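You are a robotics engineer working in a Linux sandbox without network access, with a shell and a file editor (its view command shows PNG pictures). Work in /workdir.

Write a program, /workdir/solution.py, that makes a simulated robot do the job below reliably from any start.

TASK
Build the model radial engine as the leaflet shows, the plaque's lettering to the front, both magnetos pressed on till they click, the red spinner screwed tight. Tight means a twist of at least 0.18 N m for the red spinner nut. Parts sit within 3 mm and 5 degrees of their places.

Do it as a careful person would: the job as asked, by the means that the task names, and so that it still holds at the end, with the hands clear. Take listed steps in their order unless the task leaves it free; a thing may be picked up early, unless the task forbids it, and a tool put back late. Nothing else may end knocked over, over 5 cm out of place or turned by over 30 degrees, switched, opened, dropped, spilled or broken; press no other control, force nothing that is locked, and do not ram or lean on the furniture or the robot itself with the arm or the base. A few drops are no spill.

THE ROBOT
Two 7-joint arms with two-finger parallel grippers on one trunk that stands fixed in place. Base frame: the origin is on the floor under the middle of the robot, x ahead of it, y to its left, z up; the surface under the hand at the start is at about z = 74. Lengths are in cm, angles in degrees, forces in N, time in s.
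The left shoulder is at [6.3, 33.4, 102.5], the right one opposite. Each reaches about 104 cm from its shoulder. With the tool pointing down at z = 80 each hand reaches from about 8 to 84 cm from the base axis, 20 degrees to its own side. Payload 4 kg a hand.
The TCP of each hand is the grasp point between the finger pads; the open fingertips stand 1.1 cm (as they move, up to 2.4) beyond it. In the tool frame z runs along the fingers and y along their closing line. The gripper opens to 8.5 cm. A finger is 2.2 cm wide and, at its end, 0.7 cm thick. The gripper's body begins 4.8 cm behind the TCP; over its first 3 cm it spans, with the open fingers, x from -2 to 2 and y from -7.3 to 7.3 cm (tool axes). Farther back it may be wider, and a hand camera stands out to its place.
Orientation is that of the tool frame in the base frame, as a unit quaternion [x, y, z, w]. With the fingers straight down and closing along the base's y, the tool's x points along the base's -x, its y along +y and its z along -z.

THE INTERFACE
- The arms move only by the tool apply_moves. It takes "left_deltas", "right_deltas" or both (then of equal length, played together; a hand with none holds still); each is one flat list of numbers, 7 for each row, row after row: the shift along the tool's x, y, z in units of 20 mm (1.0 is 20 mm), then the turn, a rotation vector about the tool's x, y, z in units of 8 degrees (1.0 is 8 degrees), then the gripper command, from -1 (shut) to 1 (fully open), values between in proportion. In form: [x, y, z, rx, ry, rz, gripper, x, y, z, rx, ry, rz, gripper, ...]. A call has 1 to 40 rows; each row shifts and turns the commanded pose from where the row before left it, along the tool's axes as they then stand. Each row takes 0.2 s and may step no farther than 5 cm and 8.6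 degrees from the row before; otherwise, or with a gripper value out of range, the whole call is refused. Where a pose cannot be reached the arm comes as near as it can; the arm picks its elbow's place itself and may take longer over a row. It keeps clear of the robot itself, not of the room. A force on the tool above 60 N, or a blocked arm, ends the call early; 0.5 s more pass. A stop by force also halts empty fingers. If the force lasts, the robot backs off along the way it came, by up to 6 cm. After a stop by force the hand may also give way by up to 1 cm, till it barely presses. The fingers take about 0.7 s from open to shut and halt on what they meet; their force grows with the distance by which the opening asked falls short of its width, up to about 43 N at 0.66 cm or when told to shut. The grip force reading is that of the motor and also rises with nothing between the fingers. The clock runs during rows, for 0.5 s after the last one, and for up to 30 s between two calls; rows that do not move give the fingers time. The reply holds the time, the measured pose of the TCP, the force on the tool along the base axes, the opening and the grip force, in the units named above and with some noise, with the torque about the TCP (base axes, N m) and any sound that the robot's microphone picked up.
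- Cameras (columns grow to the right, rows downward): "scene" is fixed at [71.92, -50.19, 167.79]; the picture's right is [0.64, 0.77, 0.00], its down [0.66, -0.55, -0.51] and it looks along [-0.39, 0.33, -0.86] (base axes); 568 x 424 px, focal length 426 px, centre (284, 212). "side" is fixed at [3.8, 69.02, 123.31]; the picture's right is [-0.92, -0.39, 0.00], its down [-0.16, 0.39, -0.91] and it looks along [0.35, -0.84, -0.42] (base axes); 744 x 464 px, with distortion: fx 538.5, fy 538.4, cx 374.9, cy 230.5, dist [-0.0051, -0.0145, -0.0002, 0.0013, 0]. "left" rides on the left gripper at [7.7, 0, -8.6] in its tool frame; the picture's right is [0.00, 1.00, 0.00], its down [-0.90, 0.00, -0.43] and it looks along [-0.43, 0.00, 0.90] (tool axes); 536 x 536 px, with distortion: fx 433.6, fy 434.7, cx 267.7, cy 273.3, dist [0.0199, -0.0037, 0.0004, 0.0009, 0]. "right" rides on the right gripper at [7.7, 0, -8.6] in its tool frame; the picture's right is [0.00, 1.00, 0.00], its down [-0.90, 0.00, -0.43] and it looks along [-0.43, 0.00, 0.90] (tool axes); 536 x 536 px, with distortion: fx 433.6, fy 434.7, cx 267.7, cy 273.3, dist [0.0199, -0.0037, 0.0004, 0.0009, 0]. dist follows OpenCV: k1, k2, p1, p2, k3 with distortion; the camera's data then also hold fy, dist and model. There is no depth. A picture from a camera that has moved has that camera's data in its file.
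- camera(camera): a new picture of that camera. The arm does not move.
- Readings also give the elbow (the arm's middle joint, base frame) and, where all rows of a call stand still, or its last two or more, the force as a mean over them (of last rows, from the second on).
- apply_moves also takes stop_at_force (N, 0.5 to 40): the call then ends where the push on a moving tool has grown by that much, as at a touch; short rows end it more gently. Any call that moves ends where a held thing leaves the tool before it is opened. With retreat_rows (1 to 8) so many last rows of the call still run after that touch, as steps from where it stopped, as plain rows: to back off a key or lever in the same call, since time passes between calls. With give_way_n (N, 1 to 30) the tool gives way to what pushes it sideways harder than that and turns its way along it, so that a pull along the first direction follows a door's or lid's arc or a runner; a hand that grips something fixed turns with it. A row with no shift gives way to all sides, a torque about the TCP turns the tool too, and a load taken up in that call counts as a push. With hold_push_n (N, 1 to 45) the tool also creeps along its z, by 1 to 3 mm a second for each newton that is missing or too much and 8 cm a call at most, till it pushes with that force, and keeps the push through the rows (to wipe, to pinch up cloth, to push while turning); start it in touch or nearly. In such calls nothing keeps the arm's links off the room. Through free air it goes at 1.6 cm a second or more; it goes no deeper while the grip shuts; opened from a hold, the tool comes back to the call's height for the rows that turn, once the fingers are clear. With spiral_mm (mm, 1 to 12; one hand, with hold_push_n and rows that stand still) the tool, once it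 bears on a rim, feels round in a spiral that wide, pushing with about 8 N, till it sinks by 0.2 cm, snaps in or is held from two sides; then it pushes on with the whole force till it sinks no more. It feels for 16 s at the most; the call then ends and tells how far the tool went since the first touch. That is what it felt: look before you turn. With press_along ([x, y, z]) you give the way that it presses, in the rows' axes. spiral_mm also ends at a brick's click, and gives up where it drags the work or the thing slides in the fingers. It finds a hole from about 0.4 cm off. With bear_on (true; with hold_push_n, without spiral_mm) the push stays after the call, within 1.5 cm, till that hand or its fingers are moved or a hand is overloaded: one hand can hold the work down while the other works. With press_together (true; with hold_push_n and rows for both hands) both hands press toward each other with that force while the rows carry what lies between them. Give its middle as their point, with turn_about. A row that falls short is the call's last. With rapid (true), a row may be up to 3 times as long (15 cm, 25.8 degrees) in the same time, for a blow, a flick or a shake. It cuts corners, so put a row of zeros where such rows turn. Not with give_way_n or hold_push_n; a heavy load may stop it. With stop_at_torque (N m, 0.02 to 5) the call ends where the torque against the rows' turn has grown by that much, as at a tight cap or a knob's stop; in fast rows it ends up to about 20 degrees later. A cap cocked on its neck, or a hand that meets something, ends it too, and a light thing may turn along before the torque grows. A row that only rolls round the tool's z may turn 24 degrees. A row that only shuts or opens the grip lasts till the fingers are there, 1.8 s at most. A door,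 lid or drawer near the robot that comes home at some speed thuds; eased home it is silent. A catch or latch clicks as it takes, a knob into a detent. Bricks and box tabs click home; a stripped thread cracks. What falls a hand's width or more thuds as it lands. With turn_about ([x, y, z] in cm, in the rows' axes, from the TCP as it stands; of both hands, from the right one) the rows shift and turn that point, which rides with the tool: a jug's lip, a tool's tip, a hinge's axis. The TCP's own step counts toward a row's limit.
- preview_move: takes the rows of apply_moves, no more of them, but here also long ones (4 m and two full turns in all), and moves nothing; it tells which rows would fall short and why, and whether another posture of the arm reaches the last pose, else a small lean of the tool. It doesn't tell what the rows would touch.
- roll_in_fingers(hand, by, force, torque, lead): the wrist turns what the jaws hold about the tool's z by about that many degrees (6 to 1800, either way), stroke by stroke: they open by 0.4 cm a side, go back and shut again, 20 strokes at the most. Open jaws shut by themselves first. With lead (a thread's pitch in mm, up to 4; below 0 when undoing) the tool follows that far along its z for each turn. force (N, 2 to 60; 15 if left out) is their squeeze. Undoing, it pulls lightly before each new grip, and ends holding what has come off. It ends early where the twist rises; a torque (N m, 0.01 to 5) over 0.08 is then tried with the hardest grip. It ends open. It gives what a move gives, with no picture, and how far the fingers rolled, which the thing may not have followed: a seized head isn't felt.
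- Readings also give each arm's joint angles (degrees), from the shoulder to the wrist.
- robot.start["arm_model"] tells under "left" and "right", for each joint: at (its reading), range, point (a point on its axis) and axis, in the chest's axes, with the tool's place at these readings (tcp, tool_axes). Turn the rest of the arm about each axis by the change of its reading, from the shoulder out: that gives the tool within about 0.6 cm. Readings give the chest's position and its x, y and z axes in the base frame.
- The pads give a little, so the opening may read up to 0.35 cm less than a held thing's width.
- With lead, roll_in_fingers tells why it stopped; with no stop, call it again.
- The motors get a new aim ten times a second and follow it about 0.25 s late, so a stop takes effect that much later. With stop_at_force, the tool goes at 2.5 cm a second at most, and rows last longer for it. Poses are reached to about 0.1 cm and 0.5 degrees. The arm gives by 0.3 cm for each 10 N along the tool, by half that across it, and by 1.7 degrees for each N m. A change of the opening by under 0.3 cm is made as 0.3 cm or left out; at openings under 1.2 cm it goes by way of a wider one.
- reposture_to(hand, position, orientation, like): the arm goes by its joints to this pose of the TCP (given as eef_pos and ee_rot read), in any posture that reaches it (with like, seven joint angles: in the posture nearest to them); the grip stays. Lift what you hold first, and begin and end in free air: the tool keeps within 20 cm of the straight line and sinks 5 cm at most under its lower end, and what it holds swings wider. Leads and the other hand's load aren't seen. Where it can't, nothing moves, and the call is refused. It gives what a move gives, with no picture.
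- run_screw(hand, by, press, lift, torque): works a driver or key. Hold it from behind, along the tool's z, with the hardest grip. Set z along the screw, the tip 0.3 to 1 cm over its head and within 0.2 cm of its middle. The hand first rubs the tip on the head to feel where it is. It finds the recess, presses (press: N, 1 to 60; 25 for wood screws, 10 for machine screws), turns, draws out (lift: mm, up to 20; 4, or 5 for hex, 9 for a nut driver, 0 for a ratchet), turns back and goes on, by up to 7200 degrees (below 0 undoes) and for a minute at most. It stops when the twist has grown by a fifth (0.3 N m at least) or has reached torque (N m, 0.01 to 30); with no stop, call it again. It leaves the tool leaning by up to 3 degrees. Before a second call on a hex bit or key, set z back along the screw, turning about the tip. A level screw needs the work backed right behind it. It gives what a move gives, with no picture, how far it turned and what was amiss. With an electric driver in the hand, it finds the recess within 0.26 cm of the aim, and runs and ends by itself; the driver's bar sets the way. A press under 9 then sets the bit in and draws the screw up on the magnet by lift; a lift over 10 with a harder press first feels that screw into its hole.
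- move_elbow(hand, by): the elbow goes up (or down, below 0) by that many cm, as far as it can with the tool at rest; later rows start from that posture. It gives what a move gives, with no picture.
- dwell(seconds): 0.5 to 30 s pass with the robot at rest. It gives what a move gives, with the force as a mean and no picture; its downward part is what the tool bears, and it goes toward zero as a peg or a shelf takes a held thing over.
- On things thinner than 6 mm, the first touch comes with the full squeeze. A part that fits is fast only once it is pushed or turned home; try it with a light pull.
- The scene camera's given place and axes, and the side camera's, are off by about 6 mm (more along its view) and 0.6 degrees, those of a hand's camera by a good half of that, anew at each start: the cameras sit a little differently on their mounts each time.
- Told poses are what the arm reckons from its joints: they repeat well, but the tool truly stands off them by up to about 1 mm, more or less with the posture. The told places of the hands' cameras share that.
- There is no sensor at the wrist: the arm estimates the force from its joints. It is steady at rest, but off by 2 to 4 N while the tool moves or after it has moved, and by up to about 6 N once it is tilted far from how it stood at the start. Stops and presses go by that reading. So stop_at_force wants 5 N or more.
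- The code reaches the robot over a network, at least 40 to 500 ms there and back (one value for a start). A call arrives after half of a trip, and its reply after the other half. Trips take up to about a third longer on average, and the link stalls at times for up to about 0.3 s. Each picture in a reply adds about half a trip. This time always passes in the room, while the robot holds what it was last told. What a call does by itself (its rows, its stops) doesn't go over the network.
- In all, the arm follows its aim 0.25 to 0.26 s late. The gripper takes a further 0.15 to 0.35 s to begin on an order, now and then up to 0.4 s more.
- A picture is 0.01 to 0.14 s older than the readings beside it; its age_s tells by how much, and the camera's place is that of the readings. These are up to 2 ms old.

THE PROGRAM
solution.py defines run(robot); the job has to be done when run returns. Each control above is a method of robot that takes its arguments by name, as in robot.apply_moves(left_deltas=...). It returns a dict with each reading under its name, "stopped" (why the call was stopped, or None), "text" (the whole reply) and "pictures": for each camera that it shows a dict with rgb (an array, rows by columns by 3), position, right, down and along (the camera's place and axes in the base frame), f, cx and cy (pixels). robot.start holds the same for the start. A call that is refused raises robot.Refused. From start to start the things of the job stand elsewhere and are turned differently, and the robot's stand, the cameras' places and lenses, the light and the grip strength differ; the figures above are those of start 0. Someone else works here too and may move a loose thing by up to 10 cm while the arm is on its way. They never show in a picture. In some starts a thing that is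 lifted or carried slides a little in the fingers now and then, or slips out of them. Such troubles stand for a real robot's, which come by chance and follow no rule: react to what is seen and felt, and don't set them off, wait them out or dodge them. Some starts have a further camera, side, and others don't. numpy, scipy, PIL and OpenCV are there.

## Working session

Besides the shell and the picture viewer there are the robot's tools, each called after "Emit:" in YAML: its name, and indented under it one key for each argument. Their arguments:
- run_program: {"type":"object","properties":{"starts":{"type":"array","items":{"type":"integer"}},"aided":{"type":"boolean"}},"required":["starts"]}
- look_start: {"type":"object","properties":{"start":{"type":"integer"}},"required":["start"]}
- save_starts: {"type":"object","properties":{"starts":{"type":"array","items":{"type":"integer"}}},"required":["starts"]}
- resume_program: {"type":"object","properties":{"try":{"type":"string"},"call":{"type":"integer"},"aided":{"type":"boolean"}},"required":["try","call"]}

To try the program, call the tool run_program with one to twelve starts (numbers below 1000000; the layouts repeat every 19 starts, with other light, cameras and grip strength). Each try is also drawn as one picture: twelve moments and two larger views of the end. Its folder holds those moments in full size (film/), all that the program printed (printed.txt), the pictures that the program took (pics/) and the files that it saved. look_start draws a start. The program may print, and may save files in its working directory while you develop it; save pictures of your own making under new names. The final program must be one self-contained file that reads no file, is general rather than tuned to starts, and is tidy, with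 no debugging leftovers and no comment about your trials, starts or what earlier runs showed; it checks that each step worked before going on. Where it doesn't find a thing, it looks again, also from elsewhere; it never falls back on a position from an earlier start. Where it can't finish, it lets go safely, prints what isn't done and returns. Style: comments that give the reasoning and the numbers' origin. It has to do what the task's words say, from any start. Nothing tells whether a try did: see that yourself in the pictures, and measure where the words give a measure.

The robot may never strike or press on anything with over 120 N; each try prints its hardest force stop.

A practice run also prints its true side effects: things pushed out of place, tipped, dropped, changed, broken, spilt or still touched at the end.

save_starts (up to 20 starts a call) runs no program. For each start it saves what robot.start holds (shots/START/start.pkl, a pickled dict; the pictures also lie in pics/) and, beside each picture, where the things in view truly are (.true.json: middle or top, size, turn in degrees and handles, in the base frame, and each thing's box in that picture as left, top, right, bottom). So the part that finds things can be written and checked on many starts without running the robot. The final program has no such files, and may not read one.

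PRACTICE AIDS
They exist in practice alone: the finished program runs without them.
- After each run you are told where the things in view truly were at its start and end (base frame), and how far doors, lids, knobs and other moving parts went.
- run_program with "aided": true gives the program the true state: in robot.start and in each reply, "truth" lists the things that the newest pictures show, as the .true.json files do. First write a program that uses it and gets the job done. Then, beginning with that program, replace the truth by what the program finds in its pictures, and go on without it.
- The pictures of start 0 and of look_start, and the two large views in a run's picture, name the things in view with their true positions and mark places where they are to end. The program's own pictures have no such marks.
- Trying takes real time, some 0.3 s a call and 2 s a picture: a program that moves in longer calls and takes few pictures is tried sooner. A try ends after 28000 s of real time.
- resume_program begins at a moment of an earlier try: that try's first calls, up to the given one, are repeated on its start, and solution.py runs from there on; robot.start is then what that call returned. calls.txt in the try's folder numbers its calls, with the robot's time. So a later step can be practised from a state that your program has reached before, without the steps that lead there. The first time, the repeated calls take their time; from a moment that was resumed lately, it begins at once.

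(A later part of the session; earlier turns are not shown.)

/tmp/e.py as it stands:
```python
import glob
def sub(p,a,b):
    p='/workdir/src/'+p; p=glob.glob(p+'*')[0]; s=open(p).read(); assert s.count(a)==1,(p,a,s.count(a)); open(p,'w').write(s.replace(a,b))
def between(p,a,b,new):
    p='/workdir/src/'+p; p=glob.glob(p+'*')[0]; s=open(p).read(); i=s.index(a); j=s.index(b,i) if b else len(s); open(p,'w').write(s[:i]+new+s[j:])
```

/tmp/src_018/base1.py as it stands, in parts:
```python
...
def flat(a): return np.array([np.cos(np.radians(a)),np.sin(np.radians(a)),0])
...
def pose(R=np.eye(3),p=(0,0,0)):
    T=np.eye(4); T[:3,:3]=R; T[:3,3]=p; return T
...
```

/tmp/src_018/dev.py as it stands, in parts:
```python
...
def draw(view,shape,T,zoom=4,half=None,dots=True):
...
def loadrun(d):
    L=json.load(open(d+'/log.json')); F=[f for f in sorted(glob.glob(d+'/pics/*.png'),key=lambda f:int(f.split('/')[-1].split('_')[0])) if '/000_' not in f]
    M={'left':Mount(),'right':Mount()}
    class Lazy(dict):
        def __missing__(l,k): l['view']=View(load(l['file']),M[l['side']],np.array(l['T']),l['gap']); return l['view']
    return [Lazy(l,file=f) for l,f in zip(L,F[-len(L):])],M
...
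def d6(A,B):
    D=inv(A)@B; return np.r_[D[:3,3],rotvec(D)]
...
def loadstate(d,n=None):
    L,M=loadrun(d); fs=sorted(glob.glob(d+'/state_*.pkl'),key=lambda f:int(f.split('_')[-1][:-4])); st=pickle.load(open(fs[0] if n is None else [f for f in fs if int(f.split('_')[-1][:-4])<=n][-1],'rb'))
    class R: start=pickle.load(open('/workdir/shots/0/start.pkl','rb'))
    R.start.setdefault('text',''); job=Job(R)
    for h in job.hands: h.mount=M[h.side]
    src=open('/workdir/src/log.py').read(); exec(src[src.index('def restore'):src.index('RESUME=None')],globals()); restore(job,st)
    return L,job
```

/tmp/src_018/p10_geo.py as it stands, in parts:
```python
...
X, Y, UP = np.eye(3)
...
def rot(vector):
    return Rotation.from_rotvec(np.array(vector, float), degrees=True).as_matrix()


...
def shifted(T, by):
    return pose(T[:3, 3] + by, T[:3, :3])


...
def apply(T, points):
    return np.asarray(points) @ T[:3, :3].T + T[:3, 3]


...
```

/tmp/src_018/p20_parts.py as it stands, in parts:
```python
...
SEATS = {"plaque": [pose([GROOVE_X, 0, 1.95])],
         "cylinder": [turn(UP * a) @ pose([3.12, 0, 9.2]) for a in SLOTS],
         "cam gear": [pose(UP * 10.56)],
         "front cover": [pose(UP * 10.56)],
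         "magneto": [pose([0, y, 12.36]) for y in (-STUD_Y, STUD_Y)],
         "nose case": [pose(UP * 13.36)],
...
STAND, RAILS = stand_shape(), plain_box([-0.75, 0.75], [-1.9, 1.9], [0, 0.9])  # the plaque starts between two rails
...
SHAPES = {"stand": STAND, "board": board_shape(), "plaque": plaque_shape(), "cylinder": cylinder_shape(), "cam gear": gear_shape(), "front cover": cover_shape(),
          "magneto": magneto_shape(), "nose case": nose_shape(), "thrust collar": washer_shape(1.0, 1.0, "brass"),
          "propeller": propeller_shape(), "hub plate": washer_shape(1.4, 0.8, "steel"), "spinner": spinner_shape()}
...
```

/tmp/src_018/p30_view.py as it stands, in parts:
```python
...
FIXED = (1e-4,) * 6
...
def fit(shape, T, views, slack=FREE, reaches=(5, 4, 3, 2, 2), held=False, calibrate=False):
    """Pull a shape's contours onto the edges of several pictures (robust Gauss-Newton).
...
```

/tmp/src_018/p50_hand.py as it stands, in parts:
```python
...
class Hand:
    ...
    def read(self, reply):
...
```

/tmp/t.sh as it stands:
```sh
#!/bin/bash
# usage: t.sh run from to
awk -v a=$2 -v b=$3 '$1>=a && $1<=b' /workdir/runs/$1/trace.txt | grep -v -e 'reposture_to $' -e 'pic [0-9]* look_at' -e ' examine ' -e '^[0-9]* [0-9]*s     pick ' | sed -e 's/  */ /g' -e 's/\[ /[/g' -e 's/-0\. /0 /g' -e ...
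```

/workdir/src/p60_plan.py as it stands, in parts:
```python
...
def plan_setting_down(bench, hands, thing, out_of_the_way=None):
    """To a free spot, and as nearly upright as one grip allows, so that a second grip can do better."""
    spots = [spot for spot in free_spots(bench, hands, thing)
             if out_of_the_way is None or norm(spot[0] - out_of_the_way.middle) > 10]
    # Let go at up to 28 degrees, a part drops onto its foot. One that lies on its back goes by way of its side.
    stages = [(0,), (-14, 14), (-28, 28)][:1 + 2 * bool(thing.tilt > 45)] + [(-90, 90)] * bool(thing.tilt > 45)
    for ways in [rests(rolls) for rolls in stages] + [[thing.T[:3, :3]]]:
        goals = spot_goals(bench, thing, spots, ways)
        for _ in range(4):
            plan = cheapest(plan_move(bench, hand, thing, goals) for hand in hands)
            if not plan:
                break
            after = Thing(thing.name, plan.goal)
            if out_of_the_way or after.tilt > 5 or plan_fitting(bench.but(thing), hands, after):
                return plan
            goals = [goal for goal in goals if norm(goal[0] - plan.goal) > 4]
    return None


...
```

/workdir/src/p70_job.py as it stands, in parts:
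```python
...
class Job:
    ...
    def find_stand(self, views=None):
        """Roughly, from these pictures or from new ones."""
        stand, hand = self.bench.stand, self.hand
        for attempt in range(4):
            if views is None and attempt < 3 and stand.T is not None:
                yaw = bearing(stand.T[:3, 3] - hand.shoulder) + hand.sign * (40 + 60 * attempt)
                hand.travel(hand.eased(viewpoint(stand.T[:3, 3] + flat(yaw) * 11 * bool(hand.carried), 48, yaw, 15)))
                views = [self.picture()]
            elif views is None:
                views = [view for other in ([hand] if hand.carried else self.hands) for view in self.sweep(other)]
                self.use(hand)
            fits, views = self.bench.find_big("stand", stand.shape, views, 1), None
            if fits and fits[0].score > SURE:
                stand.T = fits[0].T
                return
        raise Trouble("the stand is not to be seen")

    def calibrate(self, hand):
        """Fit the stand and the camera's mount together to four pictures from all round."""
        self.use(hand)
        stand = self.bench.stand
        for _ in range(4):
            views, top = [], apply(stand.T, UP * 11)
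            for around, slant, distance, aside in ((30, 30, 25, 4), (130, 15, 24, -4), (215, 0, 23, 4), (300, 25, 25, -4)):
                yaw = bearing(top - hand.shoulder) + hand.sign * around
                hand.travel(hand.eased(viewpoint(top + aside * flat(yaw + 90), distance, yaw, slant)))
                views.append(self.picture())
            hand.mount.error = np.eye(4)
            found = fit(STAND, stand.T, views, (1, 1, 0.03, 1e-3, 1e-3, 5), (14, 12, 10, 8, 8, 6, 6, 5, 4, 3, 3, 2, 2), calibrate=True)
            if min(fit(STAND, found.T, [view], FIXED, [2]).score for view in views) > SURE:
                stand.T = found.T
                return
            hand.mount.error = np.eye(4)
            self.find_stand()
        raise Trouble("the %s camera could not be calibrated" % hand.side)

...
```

```bash
cd /workdir; /tmp/t.sh 018_start46 19 235 130 | grep -v ' pic '
```

```text
19 big stand ['0.73 [32.78 -4.19]']
32 calibrate 0.67/2301 [0.11 0.08 0.03 0 0 -0.12]
32 mount right [0.08 0.02 -0.01 -0.13 -0.05 0.12] [32.89 -4.11 74. ]
48 calibrate 0.70/2351 [0.02 -0.04 -0.05 0 0 0.24]
48 mount left [-0.36 -0.38 0.18 -0.12 0.05 -0.07] [32.92 -4.14 73.95]
48 big board ['0.58 [38.4 18.6]', '0.57 [39.82 -32.08]']
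69 found propeller 0.79 0.10 ; front cover 0.74 ; spinner 0.76 ; cylinder 0.55 0.55 0.51 0.51 0.51 0.49 0.45 0.13 ; magneto 0.63 0
69 STEP plaque real 289 wait 192
69 plan plaque [46.17 14.06 76.18] tilt 0 left c0.7 w5.6 lean 0>0 held [0. 0 2.88] seat [10.08 0 ]
79 identify 0.41/439 [-0.03 -0.05 -0.1 ] tilt 1 h -0.20
79 lettering 0.007914684
79 lettering 0.06539763
79 plan plaque [46.12 14. 76.07] tilt 0 left c0.7 w5.6 lean 0>0 held [0. 0 2.88] seat [10.08 0 ]
85 feel pick False left [0.02 -0.04 -0.14] F [-2.1 0.1 2.6] gap 6.44
89 follow_slide 0.44/60 [-0.04 0 -0.12 -0.08 -4.06 0.23]
89 slid [-0.02 0 -0.02] [-0.07 -3.42 0.2 ]
89 fitted 0.77/397 [0.07 0.01 -0.01 0 0 0.02]
93 fitted 0.62/547 [0. 0 -0.02 0 0 0.07]
94 feel lower False left [-0.05 0.07 -0.01] F [-1.9 -1.2 0 ] gap 5.6
95 < stopped in row 11 (left hand): force
95 feel lower True left [0.02 -0.01 0.9 ] F [-1.3 -0.7 -0.6] gap 5.6
97 fitted 0.63/524 [-0.01 0 -0.01 0 0 -0.11]
98 feel lower False left [-0.06 -0.02 0 ] F [-1.7 -0.4 1.3] gap 5.6
99 < stopped in row 10 (left hand): force
99 feel lower True left [0.02 0.01 0.89] F [-1.4 -1.1 1.7] gap 5.6
101 fitted 0.61/546 [0. 0 -0.01 0 0 0.08]
102 feel lower False left [0.04 0.03 -0.07] F [-0.6 -0.5 1.2] gap 5.6
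103 < stopped in row 10 (left hand): force
103 feel lower True left [0.01 0.02 0.92] F [1.3 -1.1 1.7] gap 5.6
105 fitted 0.62/525 [0 0 0 0. 0 -0.02]
106 feel lower False left [0.03 -0.03 0.02] F [-0.4 -1.1 0.9] gap 5.6
107 < stopped in row 11 (left hand): force
107 feel lower True left [-0.1 -0.02 0.71] F [-1.7 0.9 2.1] gap 5.6
110 follow_slide 0.49/63 [0.39 0 0.09 0.02 15.23 0.25]
110 slid [0.05 0 0.1 ] [0.02 15.06 0.25]
110 fitted 0.78/398 [-0.03 0.01 0.01 0 0 -0.02]
114 fitted 0.62/569 [0. 0 0.01 0 0 -0.04]
114 PRINT plaque: it has swung in the fingers
116 feel recover False left [0.08 -0.03 0.14] F [-1.1 0.7 -0.7] gap 5.6
121 feel set_down False left [0.01 -0.01 0.05] F [-0.4 -0.1 0.5] gap 5.6
123 STEP plaque real 499 wait 399
123 plan plaque [50.51 -2.01 75.3 ] tilt 0 left c0.5 w5.6 lean -5>-5 held [0.18 0 2.87] seat [10.08 0 ]
132 identify 0.62/451 [0.05 -1.09 -1.16] tilt 91 h -0.06
132 lettering 0.004632569
132 lettering None
132 plan plaque [50.56 -3.11 74.13] tilt 91 right c4.6 w5.6 lean -43>47 held [-0.2 0 3.08] RELAY plaque [50.5 -2. 75.35] tilt 0
132 STEP plaque real 531 wait 430
132 plan plaque [50.56 -3.11 74.13] tilt 91 right c4.6 w5.6 lean -43>47 held [-0.2 0 3.08] RELAY plaque [50.5 -2. 75.35] tilt 0
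143 identify 0.64/499 [-0.04 -0.03 -0.06] tilt 90 h -0.09
143 lettering 0.0041130227
143 lettering None
143 plan plaque [50.53 -3.14 74.07] tilt 90 right c4.7 w5.6 lean 42>-47 held [0.2 0 3.08] RELAY plaque [50.5 -12.5 75.35] tilt 0
149 feel pick False left [0.01 0.01 0.03] F [-0.5 -2.4 -0.6] gap 6.44
156 feel set_down False left [-0.09 -0.09 0.05] F [0.6 -0.8 -0.6] gap 5.6
158 STEP plaque real 637 wait 535
158 plan plaque [50.41 -12.59 75.32] tilt 0 right c0.6 w5.6 lean 0>0 held [0. 0 2.88] seat [10.08 0 ]
168 identify 0.56/417 [0.02 0.01 -0.04] tilt 0 h -0.10
168 lettering 0.05821578
168 lettering 0.005401544
168 plan plaque [50.43 -12.59 75.29] tilt 0 right c0.6 w5.6 lean 0>0 held [0. 0 2.88] seat [10.08 0 ]
174 feel pick False left [0.02 0 -0.07] F [0.1 -0.5 0.2] gap 6.44
178 follow_slide 0.41/64 [0.45 0 0.15 0.05 15.21 -0.35]
178 slid [0.11 0 0.18] [0.05 15.04 -0.34]
178 fitted 0.81/398 [-0.02 -0.03 0 0 0. -0.19]
182 fitted 0.62/587 [0. 0 0.01 0 0. -0.03]
182 PRINT plaque: it has swung in the fingers
183 feel recover False left [0.09 -0.09 -0.06] F [-2. -1.9 -1.9] gap 5.6
189 feel set_down False left [0.04 -0.02 0.03] F [-0.9 -1.3 -2. ] gap 5.6
191 STEP plaque real 782 wait 678
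191 plan plaque [50.54 -2.01 75.27] tilt 0 right c0.5 w5.6 lean -5>-5 held [0.18 0 2.87] seat [10.08 0 ]
200 identify 0.61/496 [0.02 1.31 -1.22] tilt 89 h -0.11
200 lettering None
200 lettering 0.0091895545
200 plan plaque [50.56 -0.7 74.05] tilt 89 left c2.7 w5.6 lean 0>0 held [-1.7 0 1.98] RELAY plaque [50.5 -2. 74.16] tilt 89
200 STEP plaque real 811 wait 706
200 plan plaque [50.56 -0.7 74.05] tilt 89 left c2.7 w5.6 lean 0>0 held [-1.7 0 1.98] RELAY plaque [50.5 -2. 74.16] tilt 89
211 identify 0.69/500 [0. -0.03 0.05] tilt 88 h -0.08
211 lettering 0.008010848
211 lettering None
211 plan plaque [50.56 -0.73 74.1 ] tilt 88 left c4.3 w5.6 lean 40>-47 held [0.2 0 3.08] RELAY plaque [38.5 10. 76.25] tilt 0
217 feel pick False left [0.04 -0.1 -0.01] F [-1.2 0.9 1. ] gap 6.41
224 feel set_down False left [0. 0.03 0.11] F [-2.4 1.1 3.4] gap 5.6
226 STEP plaque real 908 wait 802
226 plan plaque [38.5 10.04 76.27] tilt 0 left c0.6 w5.6 lean 0>0 held [0. 0 2.88] seat [10.08 0 ]
235 identify 0.53/420 [0.18 0.04 -0.15] tilt 0 h -0.14
235 lettering 0.0064487318
235 lettering 0.06698793
235 plan plaque [38.68 10.08 76.12] tilt 0 left c0.6 w5.6 lean 0>0 held [0. 0 2.88] seat [10.08 0 ]
```

```bash
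cd /workdir; for r in 016_start19 016_start39 016_start40 017_start19 017_start39 017_start40 017_start41 018_start43 018_start44; do echo == $r; e=$(grep -m1 'STEP cylinder' runs/$r/trace.txt | cut -d' ' -f1); /tmp/t.sh $r 70 ${e:-200} 110 | grep -e 'plan plaque' -e 'feel lower True' -e came_to -e PRINT -e check_seated -e ' slid' | head -24; done
```

```text
== 016_start19
79 PRINT plaque: it is no longer where it was
143 PRINT plaque: it is not to be seen
== 016_start39
70 plan plaque [47.57 19.42 76.25] tilt 0 left c0.8 w0.3 lean -5>-6 held [0.21 0 3.62] seat [10.08 0 ]
79 PRINT plaque: it is no longer where it was
140 PRINT plaque: it is not to be seen
== 016_start40
78 PRINT plaque: it is no longer where it was
141 PRINT plaque: it is not to be seen
== 017_start19
75 plan plaque [47.5 9.01 76.26] tilt 0 right c2.3 w0.3 lean -24>-24 held [0.81 0 4.16] seat [10.08 0 ]
81 PRINT plaque: it slipped out of the fingers
94 plan plaque [47.07 8.96 76.32] tilt 1 right c2.5 w5.6 lean -7>-5 held [0.18 0 2.87] seat [10.08 0 ]
104 plan plaque [47.37 8.96 76.23] tilt 9 right c2.5 w5.6 lean -9>0 held [0. 0 2.88] seat [10.08 0 ]
123 pic 40 check_seated
123 check_seated 0.25/100 [0.11 0.09 0 0.02 0 -0.41]
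130 check_seated 0.40/260 [-0.11 -0.02 0.2 0.26 2.02 -0.05]
== 017_start39
78 plan plaque [47.56 19.47 76.18] tilt 0 left c0.8 w0.3 lean -5>-6 held [0.21 0 3.62] seat [10.08 0 ]
161 PRINT plaque: it does not go in
170 plan plaque [29.24 7.01 75.3 ] tilt 0 left c0.8 w0.3 lean -5>-6 held [0.21 0 3.62] seat [10.08 0 ]
179 plan plaque [29.23 7.08 75.35] tilt 0 left c0.8 w0.3 lean -6>-6 held [0.21 0 3.62] seat [10.08 0 ]
198 pic 56 check_seated
198 check_seated 0.46/106 [-0.01 -0.24 0 0 -0.26 1.44]
== 017_start40
77 plan plaque [47.29 28.64 76.26] tilt 0 left c0.8 w0.3 lean -6>-6 held [0.21 0 3.62] seat [10.08 0 ]
119 pic 37 check_seated
119 check_seated 0.41/101 [0.02 0.11 0 -0.06 -0.01 2. ]
== 017_start41
76 plan plaque [60.71 17.24 76.16] tilt 0 left c0.7 w0.3 lean -6>-5 held [0.21 0 3.62] seat [10.08 0 ]
94 pic 31 check_seated
94 check_seated 0.49/101 [-0.04 -0.05 0 0.04 0.22 -0.86]
== 018_start43
78 plan plaque [57.12 29.5 76.2 ] tilt 0 left c0.6 w5.6 lean 6>6 held [-0.18 0 2.87] seat [10.08 0 ]
88 slid [-0.01 0 0.2 ] [0 0 0.]
94 feel came_to_rest True left [0. 0 0.66] F [0.2 -0.8 -1.8] gap 5.61
103 check_seated 0.41/331 [-0.04 -0.04 -0.12 -0.28 0.91 0.1 ]
== 018_start44
78 plan plaque [52.59 14.49 76.4 ] tilt 0 left c0.9 w5.6 lean 5>5 held [-0.18 0 2.87] seat [10.08 0 ]
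89 slid [-0.02 0 -0.02] [0 0 -0.]
95 feel lower True left [-0.09 0 0.2 ] F [-1.3 2.1 0.8] gap 5.59
96 feel came_to_rest True left [-0.09 0 0.8 ] F [-1.3 2.2 0.8] gap 5.59
105 check_seated 0.44/321 [-0.06 0.02 -0.09 -0.29 0.82 -0.08]
```

```bash
cd /workdir; /tmp/t.sh 018_start46 235 275 130 | grep -v ' pic '; grep -n 'pic' runs/018_start46/trace.txt | sed -n '29,45p' | cut -c1-50
```

```text
235 identify 0.53/420 [0.18 0.04 -0.15] tilt 0 h -0.14
235 lettering 0.0064487318
235 lettering 0.06698793
235 plan plaque [38.68 10.08 76.12] tilt 0 left c0.6 w5.6 lean 0>0 held [0. 0 2.88] seat [10.08 0 ]
241 feel pick False left [-0.03 0.03 -0.01] F [-0.1 0 1.2] gap 6.41
245 follow_slide 0.36/61 [-0.18 0 0.11 0 -9.46 -0.03]
245 slid [0.05 0 0.12] [0. -9.19 -0.03]
245 fitted 0.78/400 [0.01 0.02 -0.01 0 0 0.21]
249 fitted 0.63/529 [0 0 0 0 0 -0.03]
250 feel lower False left [-0.05 -0.04 0 ] F [-1.3 -0.1 2.3] gap 5.6
251 < stopped in row 17 (left hand): force
251 feel lower True left [-0.19 0.02 0.13] F [-4.3 -0.4 1.2] gap 5.6
252 < stopped in row 5 (left hand): force
252 feel came_to_rest True left [-0.17 0.03 0.73] F [-4.9 0.2 2.5] gap 5.6
262 fitted 0.57/866 [-0.1 -0.01 0.03 0 0 0.01]
262 check_seated 0.53/340 [0.02 -0.02 -0.07 -0.64 0.34 0.14]
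262 STEP cylinder real 1022 wait 914
262 plan cylinder [35.45 30.2 76.17] tilt 3 left c1.7 w2.3 lean -3>0 held [2.2 0 1.61] seat [-1.95 2.44]
267 identify 0.51/690 [-0.05 -0.04 -0.05] tilt 3 h -0.11
267 plan cylinder [35.4 30.16 76.12] tilt 3 left c1.6 w2.3 lean -3>0 held [2.2 0 1.61] seat [-1.95 2.44]
273 feel pick False left [0.1 -0.03 0.05] F [-3. -0.4 0.8] gap 3.08
51:84 237s   pic 28 pick
52:84 237s     pick 0.58/114 [-0.02 -0.08  0.01  0
53:84 237s     pick 0.39/647 [-0.01 -0.06  0.    0
54:85 240s     feel pick False left [ 0.02 -0.04 -
55:89 251s   pic 29 overview
59:93 264s   pic 30 insert
64:97 272s   pic 31 insert
69:101 279s   pic 32 insert
74:105 286s   pic 33 insert
79:110 296s   pic 34 overview
83:114 310s   pic 35 insert
87:120 335s   pic 36 set_down
91:126 356s   pic 37 look_at
92:128 360s   pic 38 look_at
93:130 364s   pic 39 look_at
94:132 368s   pic 40 look_at
102:137 391s   pic 41 look_at
```

```bash
cd /workdir; cat > /tmp/a.py <<'E'
exec(open('/workdir/src/dev.py').read())
ims=[]
for run,idx in (('018_start46',(28,29,30,34)),('018_start45',(28,29,30,31))):
    L,job=loadstate('/workdir/runs/'+run)
    for i in idx:
        v=L[i]['view']; ims.append(cv2.resize(v.rgb[150:400,130:400],None,fx=1.5,fy=1.5,interpolation=cv2.INTER_CUBIC))
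import inspect; print(inspect.signature(sheet))
cv2.imwrite('/workdir/v/a.png',np.vstack([np.hstack(ims[:4]),np.hstack(ims[4:])])[...,::-1])
E
OMP_NUM_THREADS=1 python3 /tmp/a.py
```

```text
(ims, n, path, scale=1, labels=None)
```

View /workdir/v/a.png

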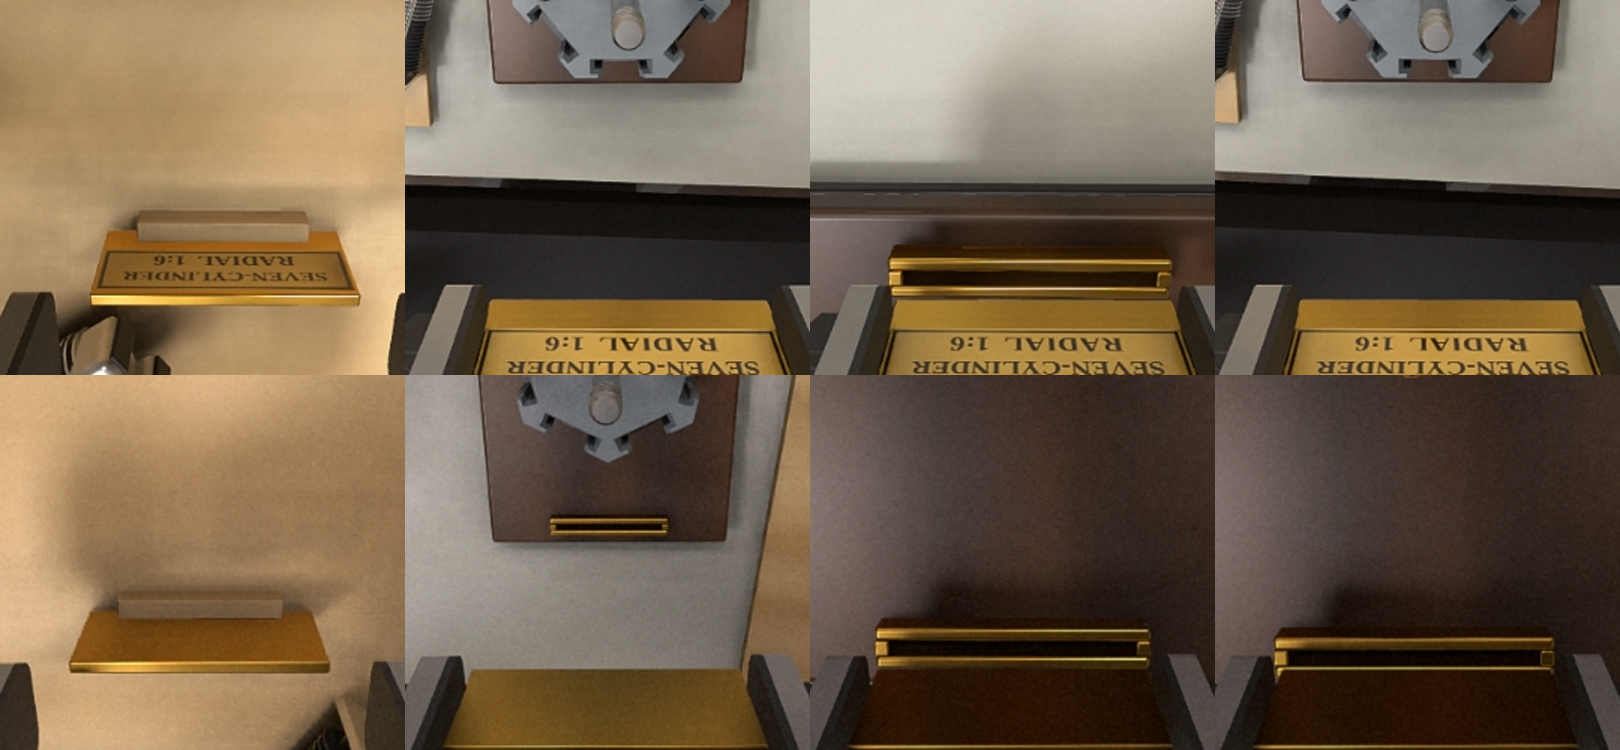

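```bash
cd /workdir; cat > /tmp/a.py <<'E'
exec(open('/workdir/src/dev.py').read())
ims=[]
for run in ('018_start42','018_start45'):
    L,job=loadstate('/workdir/runs/'+run)
    ls=[l for l in L if l['tag']=='look_at/check_seated'][:3]
    T=np.array(ls[0]['stand'])@SEATS['plaque'][0]
    for l in ls:
        ims.append(draw(l['view'],SHAPES['plaque'],T,zoom=480,half=95,dots=False))
cv2.imwrite('/workdir/v/a.png',np.vstack([np.hstack(ims[:3]),np.hstack(ims[3:])])[...,::-1])
E
OMP_NUM_THREADS=1 python3 /tmp/a.py
```

```text
(no output)
```

View /workdir/v/a.png

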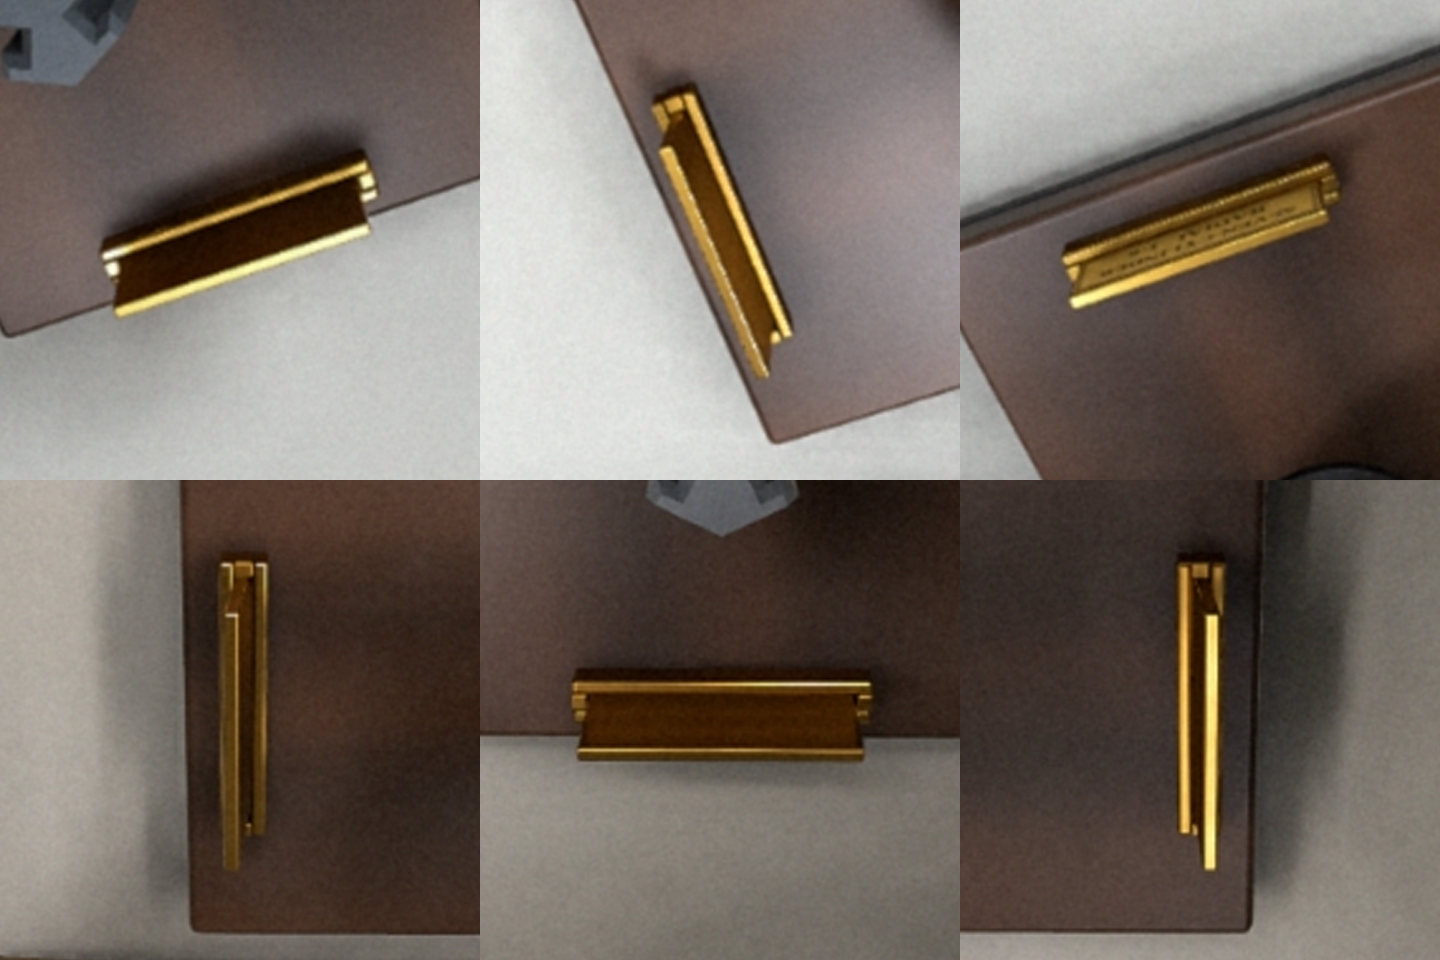

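```bash
cd /workdir; cat > /tmp/a.py <<'E'
exec(open('/workdir/src/dev.py').read())
L,M=loadrun('/workdir/runs/018_start47')
for l in L[:12]: l['view']
ls=[l for l in L if l['tag'].startswith('calibrate')][:4]
views=[l['view'] for l in ls]; T=np.array(ls[0]['stand'])
print(np.array(M['right'].offsets))
f=fit(STAND,T,views,(1,1,.03,1e-3,1e-3,5),(14,12,10,8,8,6,6,5,4,3,3,2,2),calibrate=True)
print(f.score,d6(T,f.T),d6(np.eye(4),M['right'].error),[fit(STAND,f.T,[v],FIXED,[2]).score for v in views])
ims=[draw(v,STAND,f.T,zoom=700,half=190) for v in views]
cv2.imwrite('/workdir/v/a.png',np.vstack([np.hstack(ims[:2]),np.hstack(ims[2:])])[...,::-1])
E
OMP_NUM_THREADS=1 python3 /tmp/a.py
```

```text
[[ 0.047 -0.049 -0.017]
 [ 0.028 -0.014 -0.002]
 [ 0.024 -0.069 -0.009]
 [ 0.078 -0.017 -0.004]
 [ 0.02  -0.04  -0.02 ]
 [ 0.028 -0.047  0.012]
 [ 0.015 -0.051  0.008]
 [ 0.036 -0.072  0.017]]
0.31720247645133937 [-0.468 -0.194 -0.016  0.    -0.    -0.789] [ 0.631  0.269  0.532 -0.434 -0.751  0.854] [np.float64(0.6537188774301451), np.float64(0.1735143484779993), np.float64(0.13003287840514668), np.float64(0.26668928192080354)]
```

View /workdir/v/a.png

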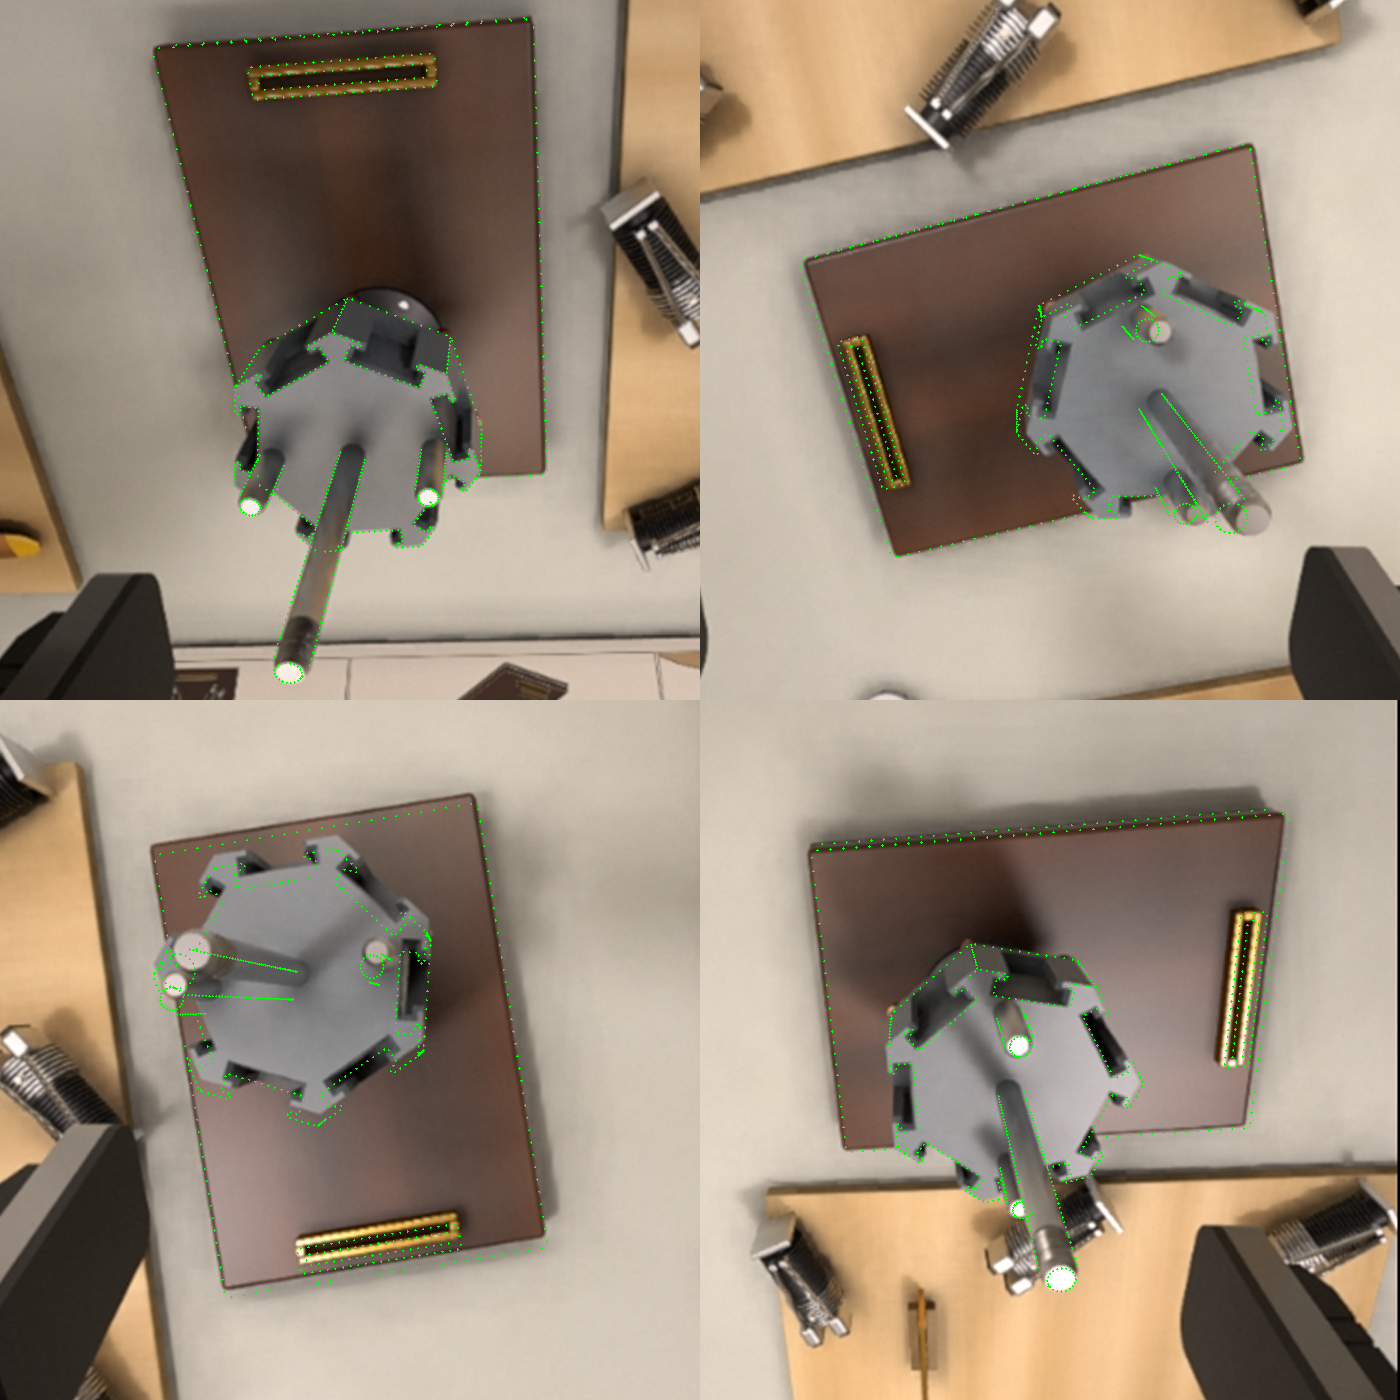

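```bash
cd /workdir; cat > /tmp/a.py <<'E'
exec(open('/workdir/src/dev.py').read())
rng=np.random.default_rng(0)
sets=[]
for d in sorted(glob.glob('/workdir/runs/018_*')):
    L,M=loadrun(d)
    for side in M:
        ls=[l for l in L if l['tag'].startswith('calibrate') and l['side']==side][:4]
        if ls: sets.append((d[-2:],side,[l['view'] for l in ls],np.array(ls[0]['stand'])))
SL=(1,1,.03,1e-3,1e-3,5)
def A(views,T): return fit(STAND,T,views,SL,(14,12,10,8,8,6,6,5,4,3,3,2,2),calibrate=True)
def B(views,T): return fit(STAND,T,views,SL,(40,40,30,30,24,24,18,18,14,12,10,8,8,6,6,5,4,3,3,2,2),calibrate=True)
def C(views,T):
    # each view alone first
    seen=[]
    for v in views:
        fs=[fit(STAND,shifted(T,s),[v],(1,1,1,1e-3,1e-3,5),(20,16,12,9,6,4,3,2)) for s in [UP*0,*flat(np.arange(0,360,60))]]
        seen.append(max(fs,key=merit).T)
    P=[apply(S,UP*8) for S in seen]
    J=np.concatenate([np.c_[np.eye(3),-v.told[:3,:3]] for v in views]); b=np.concatenate([p-apply(T,UP*8) for p in P])
    x=np.linalg.solve(J.T@J+np.diag([0,0,100,.01,.01,.01]),J.T@b)
    views[0].mount.error=pose(x[3:])
    return A(views,shifted(T,x[:3]))
for name,side,views,T in sets:
    told=[v.told for v in views]; out=[]
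    for k in range(4):
        E=pose(rng.normal(0,.5,3),rot(rng.normal(0,.5,3))) if k else np.eye(4)
        for v,t in zip(views,told): v.told=t@E
        T0=shifted(T,rng.normal(0,.5,3)*[1,1,0]*(k>0)); r=[]
        for f in (A,B,C):
            views[0].mount.error=np.eye(4); t0=time.time(); r.append('%.2f'%f(views,T0).score)
        out.append('/'.join(r))
        if k==0: m=d6(np.eye(4),views[0].mount.error)
    print(name,side,out,m,'%.1fs'%(time.time()-t0),flush=True)
E
OMP_NUM_THREADS=1 python3 /tmp/a.py
```

```text
42 left ['0.67/0.67/0.67', '0.30/0.67/0.67', '0.18/0.67/0.67', '0.31/0.67/0.67'] [ 0.118  0.096 -1.026 -0.169 -0.067 -0.027] 1.8s
42 right ['0.71/0.71/0.71', '0.17/0.71/0.71', '0.27/0.71/0.71', '0.33/0.71/0.71'] [-0.13  -0.119 -0.616 -0.223  0.472  0.239] 1.5s
43 left ['0.68/0.69/0.69', '0.20/0.69/0.68', '0.17/0.69/0.69', '0.68/0.68/0.68'] [-0.209 -0.327 -0.576 -0.156  0.299 -0.153] 1.5s
43 right ['0.64/0.64/0.64', '0.18/0.64/0.64', '0.22/0.64/0.64', '0.36/0.65/0.65'] [ 0.093 -0.166 -0.925 -0.096  0.314 -0.378] 1.6s
44 left ['0.68/0.68/0.68', '0.28/0.68/0.68', '0.18/0.68/0.68', '0.68/0.68/0.68'] [-0.047 -0.265 -0.76  -0.036 -0.043 -0.329] 1.5s
44 right ['0.63/0.63/0.63', '0.20/0.63/0.63', '0.30/0.62/0.62', '0.21/0.63/0.63'] [0.01  0.035 0.13  0.272 0.005 0.521] 1.6s
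45 left ['0.69/0.69/0.69', '0.18/0.69/0.69', '0.69/0.69/0.69', '0.30/0.69/0.69'] [ 0.149 -0.195  0.     0.098 -0.028  0.171] 1.4s
45 right ['0.69/0.69/0.69', '0.15/0.69/0.69', '0.69/0.69/0.69', '0.11/0.09/0.29'] [ 0.2   -0.21   0.308  0.074 -0.033  0.516] 1.6s
46 left ['0.70/0.70/0.70', '0.16/0.70/0.69', '0.26/0.70/0.70', '0.69/0.70/0.69'] [-0.359 -0.369  0.159 -0.11   0.047 -0.066] 1.8s
46 right ['0.68/0.68/0.68', '0.26/0.68/0.68', '0.68/0.68/0.68', '0.30/0.68/0.68'] [ 0.068  0.021  0.006 -0.132 -0.007  0.025] 1.5s
47 right ['0.31/0.64/0.64', '0.07/0.64/0.27', '0.28/0.64/0.64', '0.09/0.64/0.64'] [ 0.138  0.273  0.585 -0.627  0.254 -0.343] 1.6s
```

```bash
cd /workdir; python3 - <<'E'
exec(open('/tmp/e.py').read())
sub('p70',"""        for _ in range(4):
            views, top = [], apply(stand.T, UP * 11)""","""        for attempt in range(4):
            views, top = [], apply(stand.T, UP * 11)""")
sub('p70',"hand.sign * around\n","hand.sign * (around + 7 * attempt)\n")
sub('p70',"flat(yaw + 90), distance, yaw, slant)))","flat(yaw + 90), distance + 3 * attempt, yaw, slant)))")
sub('p70',"(14, 12, 10, 8, 8, 6, 6, 5, 4, 3, 3, 2, 2), calibrate","np.geomspace(45, 1.8, 24), calibrate")
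E
/tmp/t.sh 018_start44 105 290 130 | grep -v -e fitted -e 'feel lower False' -e 'feel pick False' -e '< stopped in row'
```

```text
105 check_seated 0.44/321 [-0.06 0.02 -0.09 -0.29 0.82 -0.08]
105 STEP cylinder real 444 wait 321
105 plan cylinder [35.25 32.96 76.01] tilt 20 left c3.7 w2.3 lean -25>-5 held [-1.99 0 2.12] seat [2.81 1.35]
111 identify 0.52/684 [0.04 -0.06 0 ] tilt 20 h 0.16
111 plan cylinder [35.29 32.9 76.01] tilt 20 left c3.6 w2.3 lean -26>-5 held [-1.99 0 2.12] seat [2.81 1.35]
116 pic 36 pick
122 pic 37 overview
122 follow_slide 0.46/271 [0.1 -0.01 -0.01 0.62 2.23 0.01]
122 slid [0. 0 -0.] [0.38 1.35 0.01]
125 pic 38 insert
125 follow_slide 0.45/268 [0.17 -0.01 -0.02 0.49 2.86 0.07]
125 slid [0.02 0 0.03] [0.37 2.13 0.05]
127 feel lower True left [-0.01 -0.04 0.46] F [-2.7 1.1 -0.8] gap 2.29
128 pic 39 gone_in
128 follow_slide 0.45/268 [0.15 -0.01 -0.17 0.23 0.88 0.04]
128 slid [0.01 0 0 ] [0 0 -0.]
129 feel came_to_rest True left [-0.02 -0.03 1.75] F [-2.7 1. -1.1] gap 2.29
130 feel came_to_rest True left [-0.05 -0.02 2.92] F [-2.7 1. -1.1] gap 2.29
133 pic 40 check_seated
133 check_seated 0.05/308 [-0.03 -0.01 0 -0.03 0 0.76]
140 check_seated 0.10/1021 [-0.13 0.21 0 0.34 -0.86 10.17]
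140 PRINT cylinder: it has fallen off
142 feel recover False left [0.04 0.05 -0.04] F [-1.7 -0.3 -0.6] gap 8.53
152 found cylinder 0.27 0.15 0.17 0.00
152 STEP cylinder real 619 wait 482
152 plan cylinder [45.49 6.21 76.37] tilt 0 left c1.6 w2.3 lean 18>17 held [1.9 0 2.66] seat [0.69 3.04]
162 identify 0.44/1281 [0.02 0.02 0.01] tilt 0 h 0.12
162 plan cylinder [45.51 6.22 76.38] tilt 0 left c1.5 w2.3 lean 17>17 held [1.9 0 2.66] seat [0.69 3.04]
166 pic 52 pick
171 pic 53 overview
171 follow_slide 0.43/287 [0.06 0.01 -0.16 0.09 0.65 -0.15]
171 slid [-0.03 0.02 -0.02] [0. 0 -0.]
174 pic 54 insert
174 follow_slide 0.46/286 [0.1 -0.01 -0.14 0 1.03 -0.26]
174 slid [0.01 0.01 0 ] [0. 0 -0.]
177 pic 55 gone_in
177 follow_slide 0.46/287 [0.06 -0.02 -0.1 0.24 0.69 -0.24]
177 slid [0 -0.01 0 ] [0. 0 -0.]
178 feel came_to_rest False left [0. -0.03 -0.07] F [-1.7 -0.4 -0.9] gap 2.29
179 feel came_to_rest True left [-0.02 -0.03 0.75] F [-1.7 -0.2 1.2] gap 2.29
182 pic 56 check_seated
182 check_seated 0.38/324 [-0.01 0.01 0 0.01 0.52 -0.04]
182 STEP cylinder real 750 wait 602
182 plan cylinder [44.97 19.01 76.4 ] tilt 0 left c1.3 w2.3 lean 0>0 held [2.2 0 1.61] seat [-1.95 2.44]
187 identify 0.42/703 [-0.03 -0.04 0.05] tilt 0 h 0.19
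187 plan cylinder [44.94 18.97 76.45] tilt 0 left c1.3 w2.3 lean 0>0 held [2.2 0 1.61] seat [-1.95 2.44]
191 pic 59 pick
196 pic 60 overview
196 follow_slide 0.48/258 [0. 0.02 0.05 -0.06 0.13 0.3 ]
196 slid [0. 0 0.06] [0 0 0.]
199 pic 61 insert
199 follow_slide 0.50/114 [-0.04 -0.01 0.06 0 -0.64 -0.1 ]
199 slid [-0.01 0 -0.01] [0 0 0.]
202 pic 62 gone_in
202 follow_slide 0.12/40 [0.04 0.02 0.54 -0.2 -11.56 -0.19]
202 slid [0. 0 0.] [0 0 0.]
203 feel came_to_rest False left [-0.02 -0.04 0 ] F [-0.8 -3.7 -1.3] gap 2.29
204 feel came_to_rest True left [0. -0.04 0.79] F [0. -0.9 0.6] gap 2.29
207 pic 63 check_seated
207 check_seated 0.06/43 [0.07 -0.02 0 -0.01 0 0.98]
215 check_seated 0.43/1015 [-0.04 -0.04 0.04 -0.23 1.44 0.02]
215 STEP cylinder real 869 wait 716
215 plan cylinder [45.51 26.83 76.38] tilt 0 left c2.1 w2.3 lean 0>0 held [2.2 0 1.61] seat [2.81 1.35]
220 identify 0.52/692 [0.01 0.03 0 ] tilt 0 h 0.12
220 plan cylinder [45.52 26.86 76.38] tilt 0 left c1.9 w2.3 lean 0>0 held [2.2 0 1.61] seat [2.81 1.35]
225 pic 69 pick
230 pic 70 overview
230 follow_slide 0.47/251 [0.04 0.01 -0.1 -0.42 1.11 -0.25]
230 slid [0 0.02 0 ] [0 0 0.]
233 pic 71 insert
233 follow_slide 0.51/132 [-0.01 -0.01 -0.06 0.04 1.4 -0.17]
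233 slid [0 0 -0.] [0 0 0.]
235 feel lower True left [-0.04 -0.04 0.56] F [-1.7 0 -0.2] gap 2.29
237 pic 72 insert
237 follow_slide 0.50/107 [-0.01 -0.01 -0.3 -0.11 4.06 -0.24]
237 slid [-0.04 0 -0.04] [-0.1 3.54 -0.21]
240 pic 73 gone_in
240 follow_slide 0.26/25 [-0.33 -0.1 -0.95 0.71 22.47 -0.46]
240 slid [-0.02 -0.08 0.13] [0.71 22.38 -0.46]
242 pic 74 insert
242 follow_slide 0.11/43 [0.43 0.08 0.87 -0.28 -21.68 0.27]
242 slid [0. 0 0.] [0 0 -0.]
242 PRINT cylinder: it has swung in the fingers
243 feel recover False left [-0.12 -0.1 0.03] F [-0.8 -0.1 -0.2] gap 2.29
247 pic 75 set_down
247 follow_slide 0.28/236 [0.51 0.08 0.66 -0.2 -21.12 0.26]
247 slid [0.09 0.07 -0.21] [-0.2 -21.02 0.26]
248 feel set_down True left [-0.04 -0.03 0.6 ] F [-1.6 0.4 0 ] gap 2.29
250 STEP cylinder real 1000 wait 840
250 plan cylinder [38.97 14.47 76.76] tilt 0 left c1.3 w2.3 lean 0>0 held [2.2 0 1.61] seat [2.81 1.35]
255 identify 0.44/705 [-0.04 0.03 -0.35] tilt 0 h 0.13
255 plan cylinder [38.91 14.51 76.4 ] tilt 0 left c1.3 w2.3 lean 0>0 held [2.2 0 1.61] seat [2.81 1.35]
259 pic 78 pick
262 PRINT cylinder: it slipped out of the fingers
264 feel recover False left [-0.03 0.11 0.11] F [-2.3 0 -1.5] gap 1.27
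273 found cylinder 0.40 0.10 0.10 0.00
273 STEP cylinder real 1080 wait 908
273 plan cylinder [39.55 14.15 76.39] tilt 0 left c1.3 w2.3 lean 0>0 held [2.2 0 1.61] seat [2.81 1.35]
279 identify 0.47/693 [-0.02 0 -0.02] tilt 0 h 0.10
279 plan cylinder [39.52 14.15 76.38] tilt 0 left c1.3 w2.3 lean 0>0 held [2.2 0 1.61] seat [2.81 1.35]
284 pic 85 pick
289 pic 86 overview
289 follow_slide 0.48/249 [0.04 0.01 -0.13 -0.1 1.02 -0.26]
289 slid [-0.01 0.02 -0.01] [0. 0 -0.]
```

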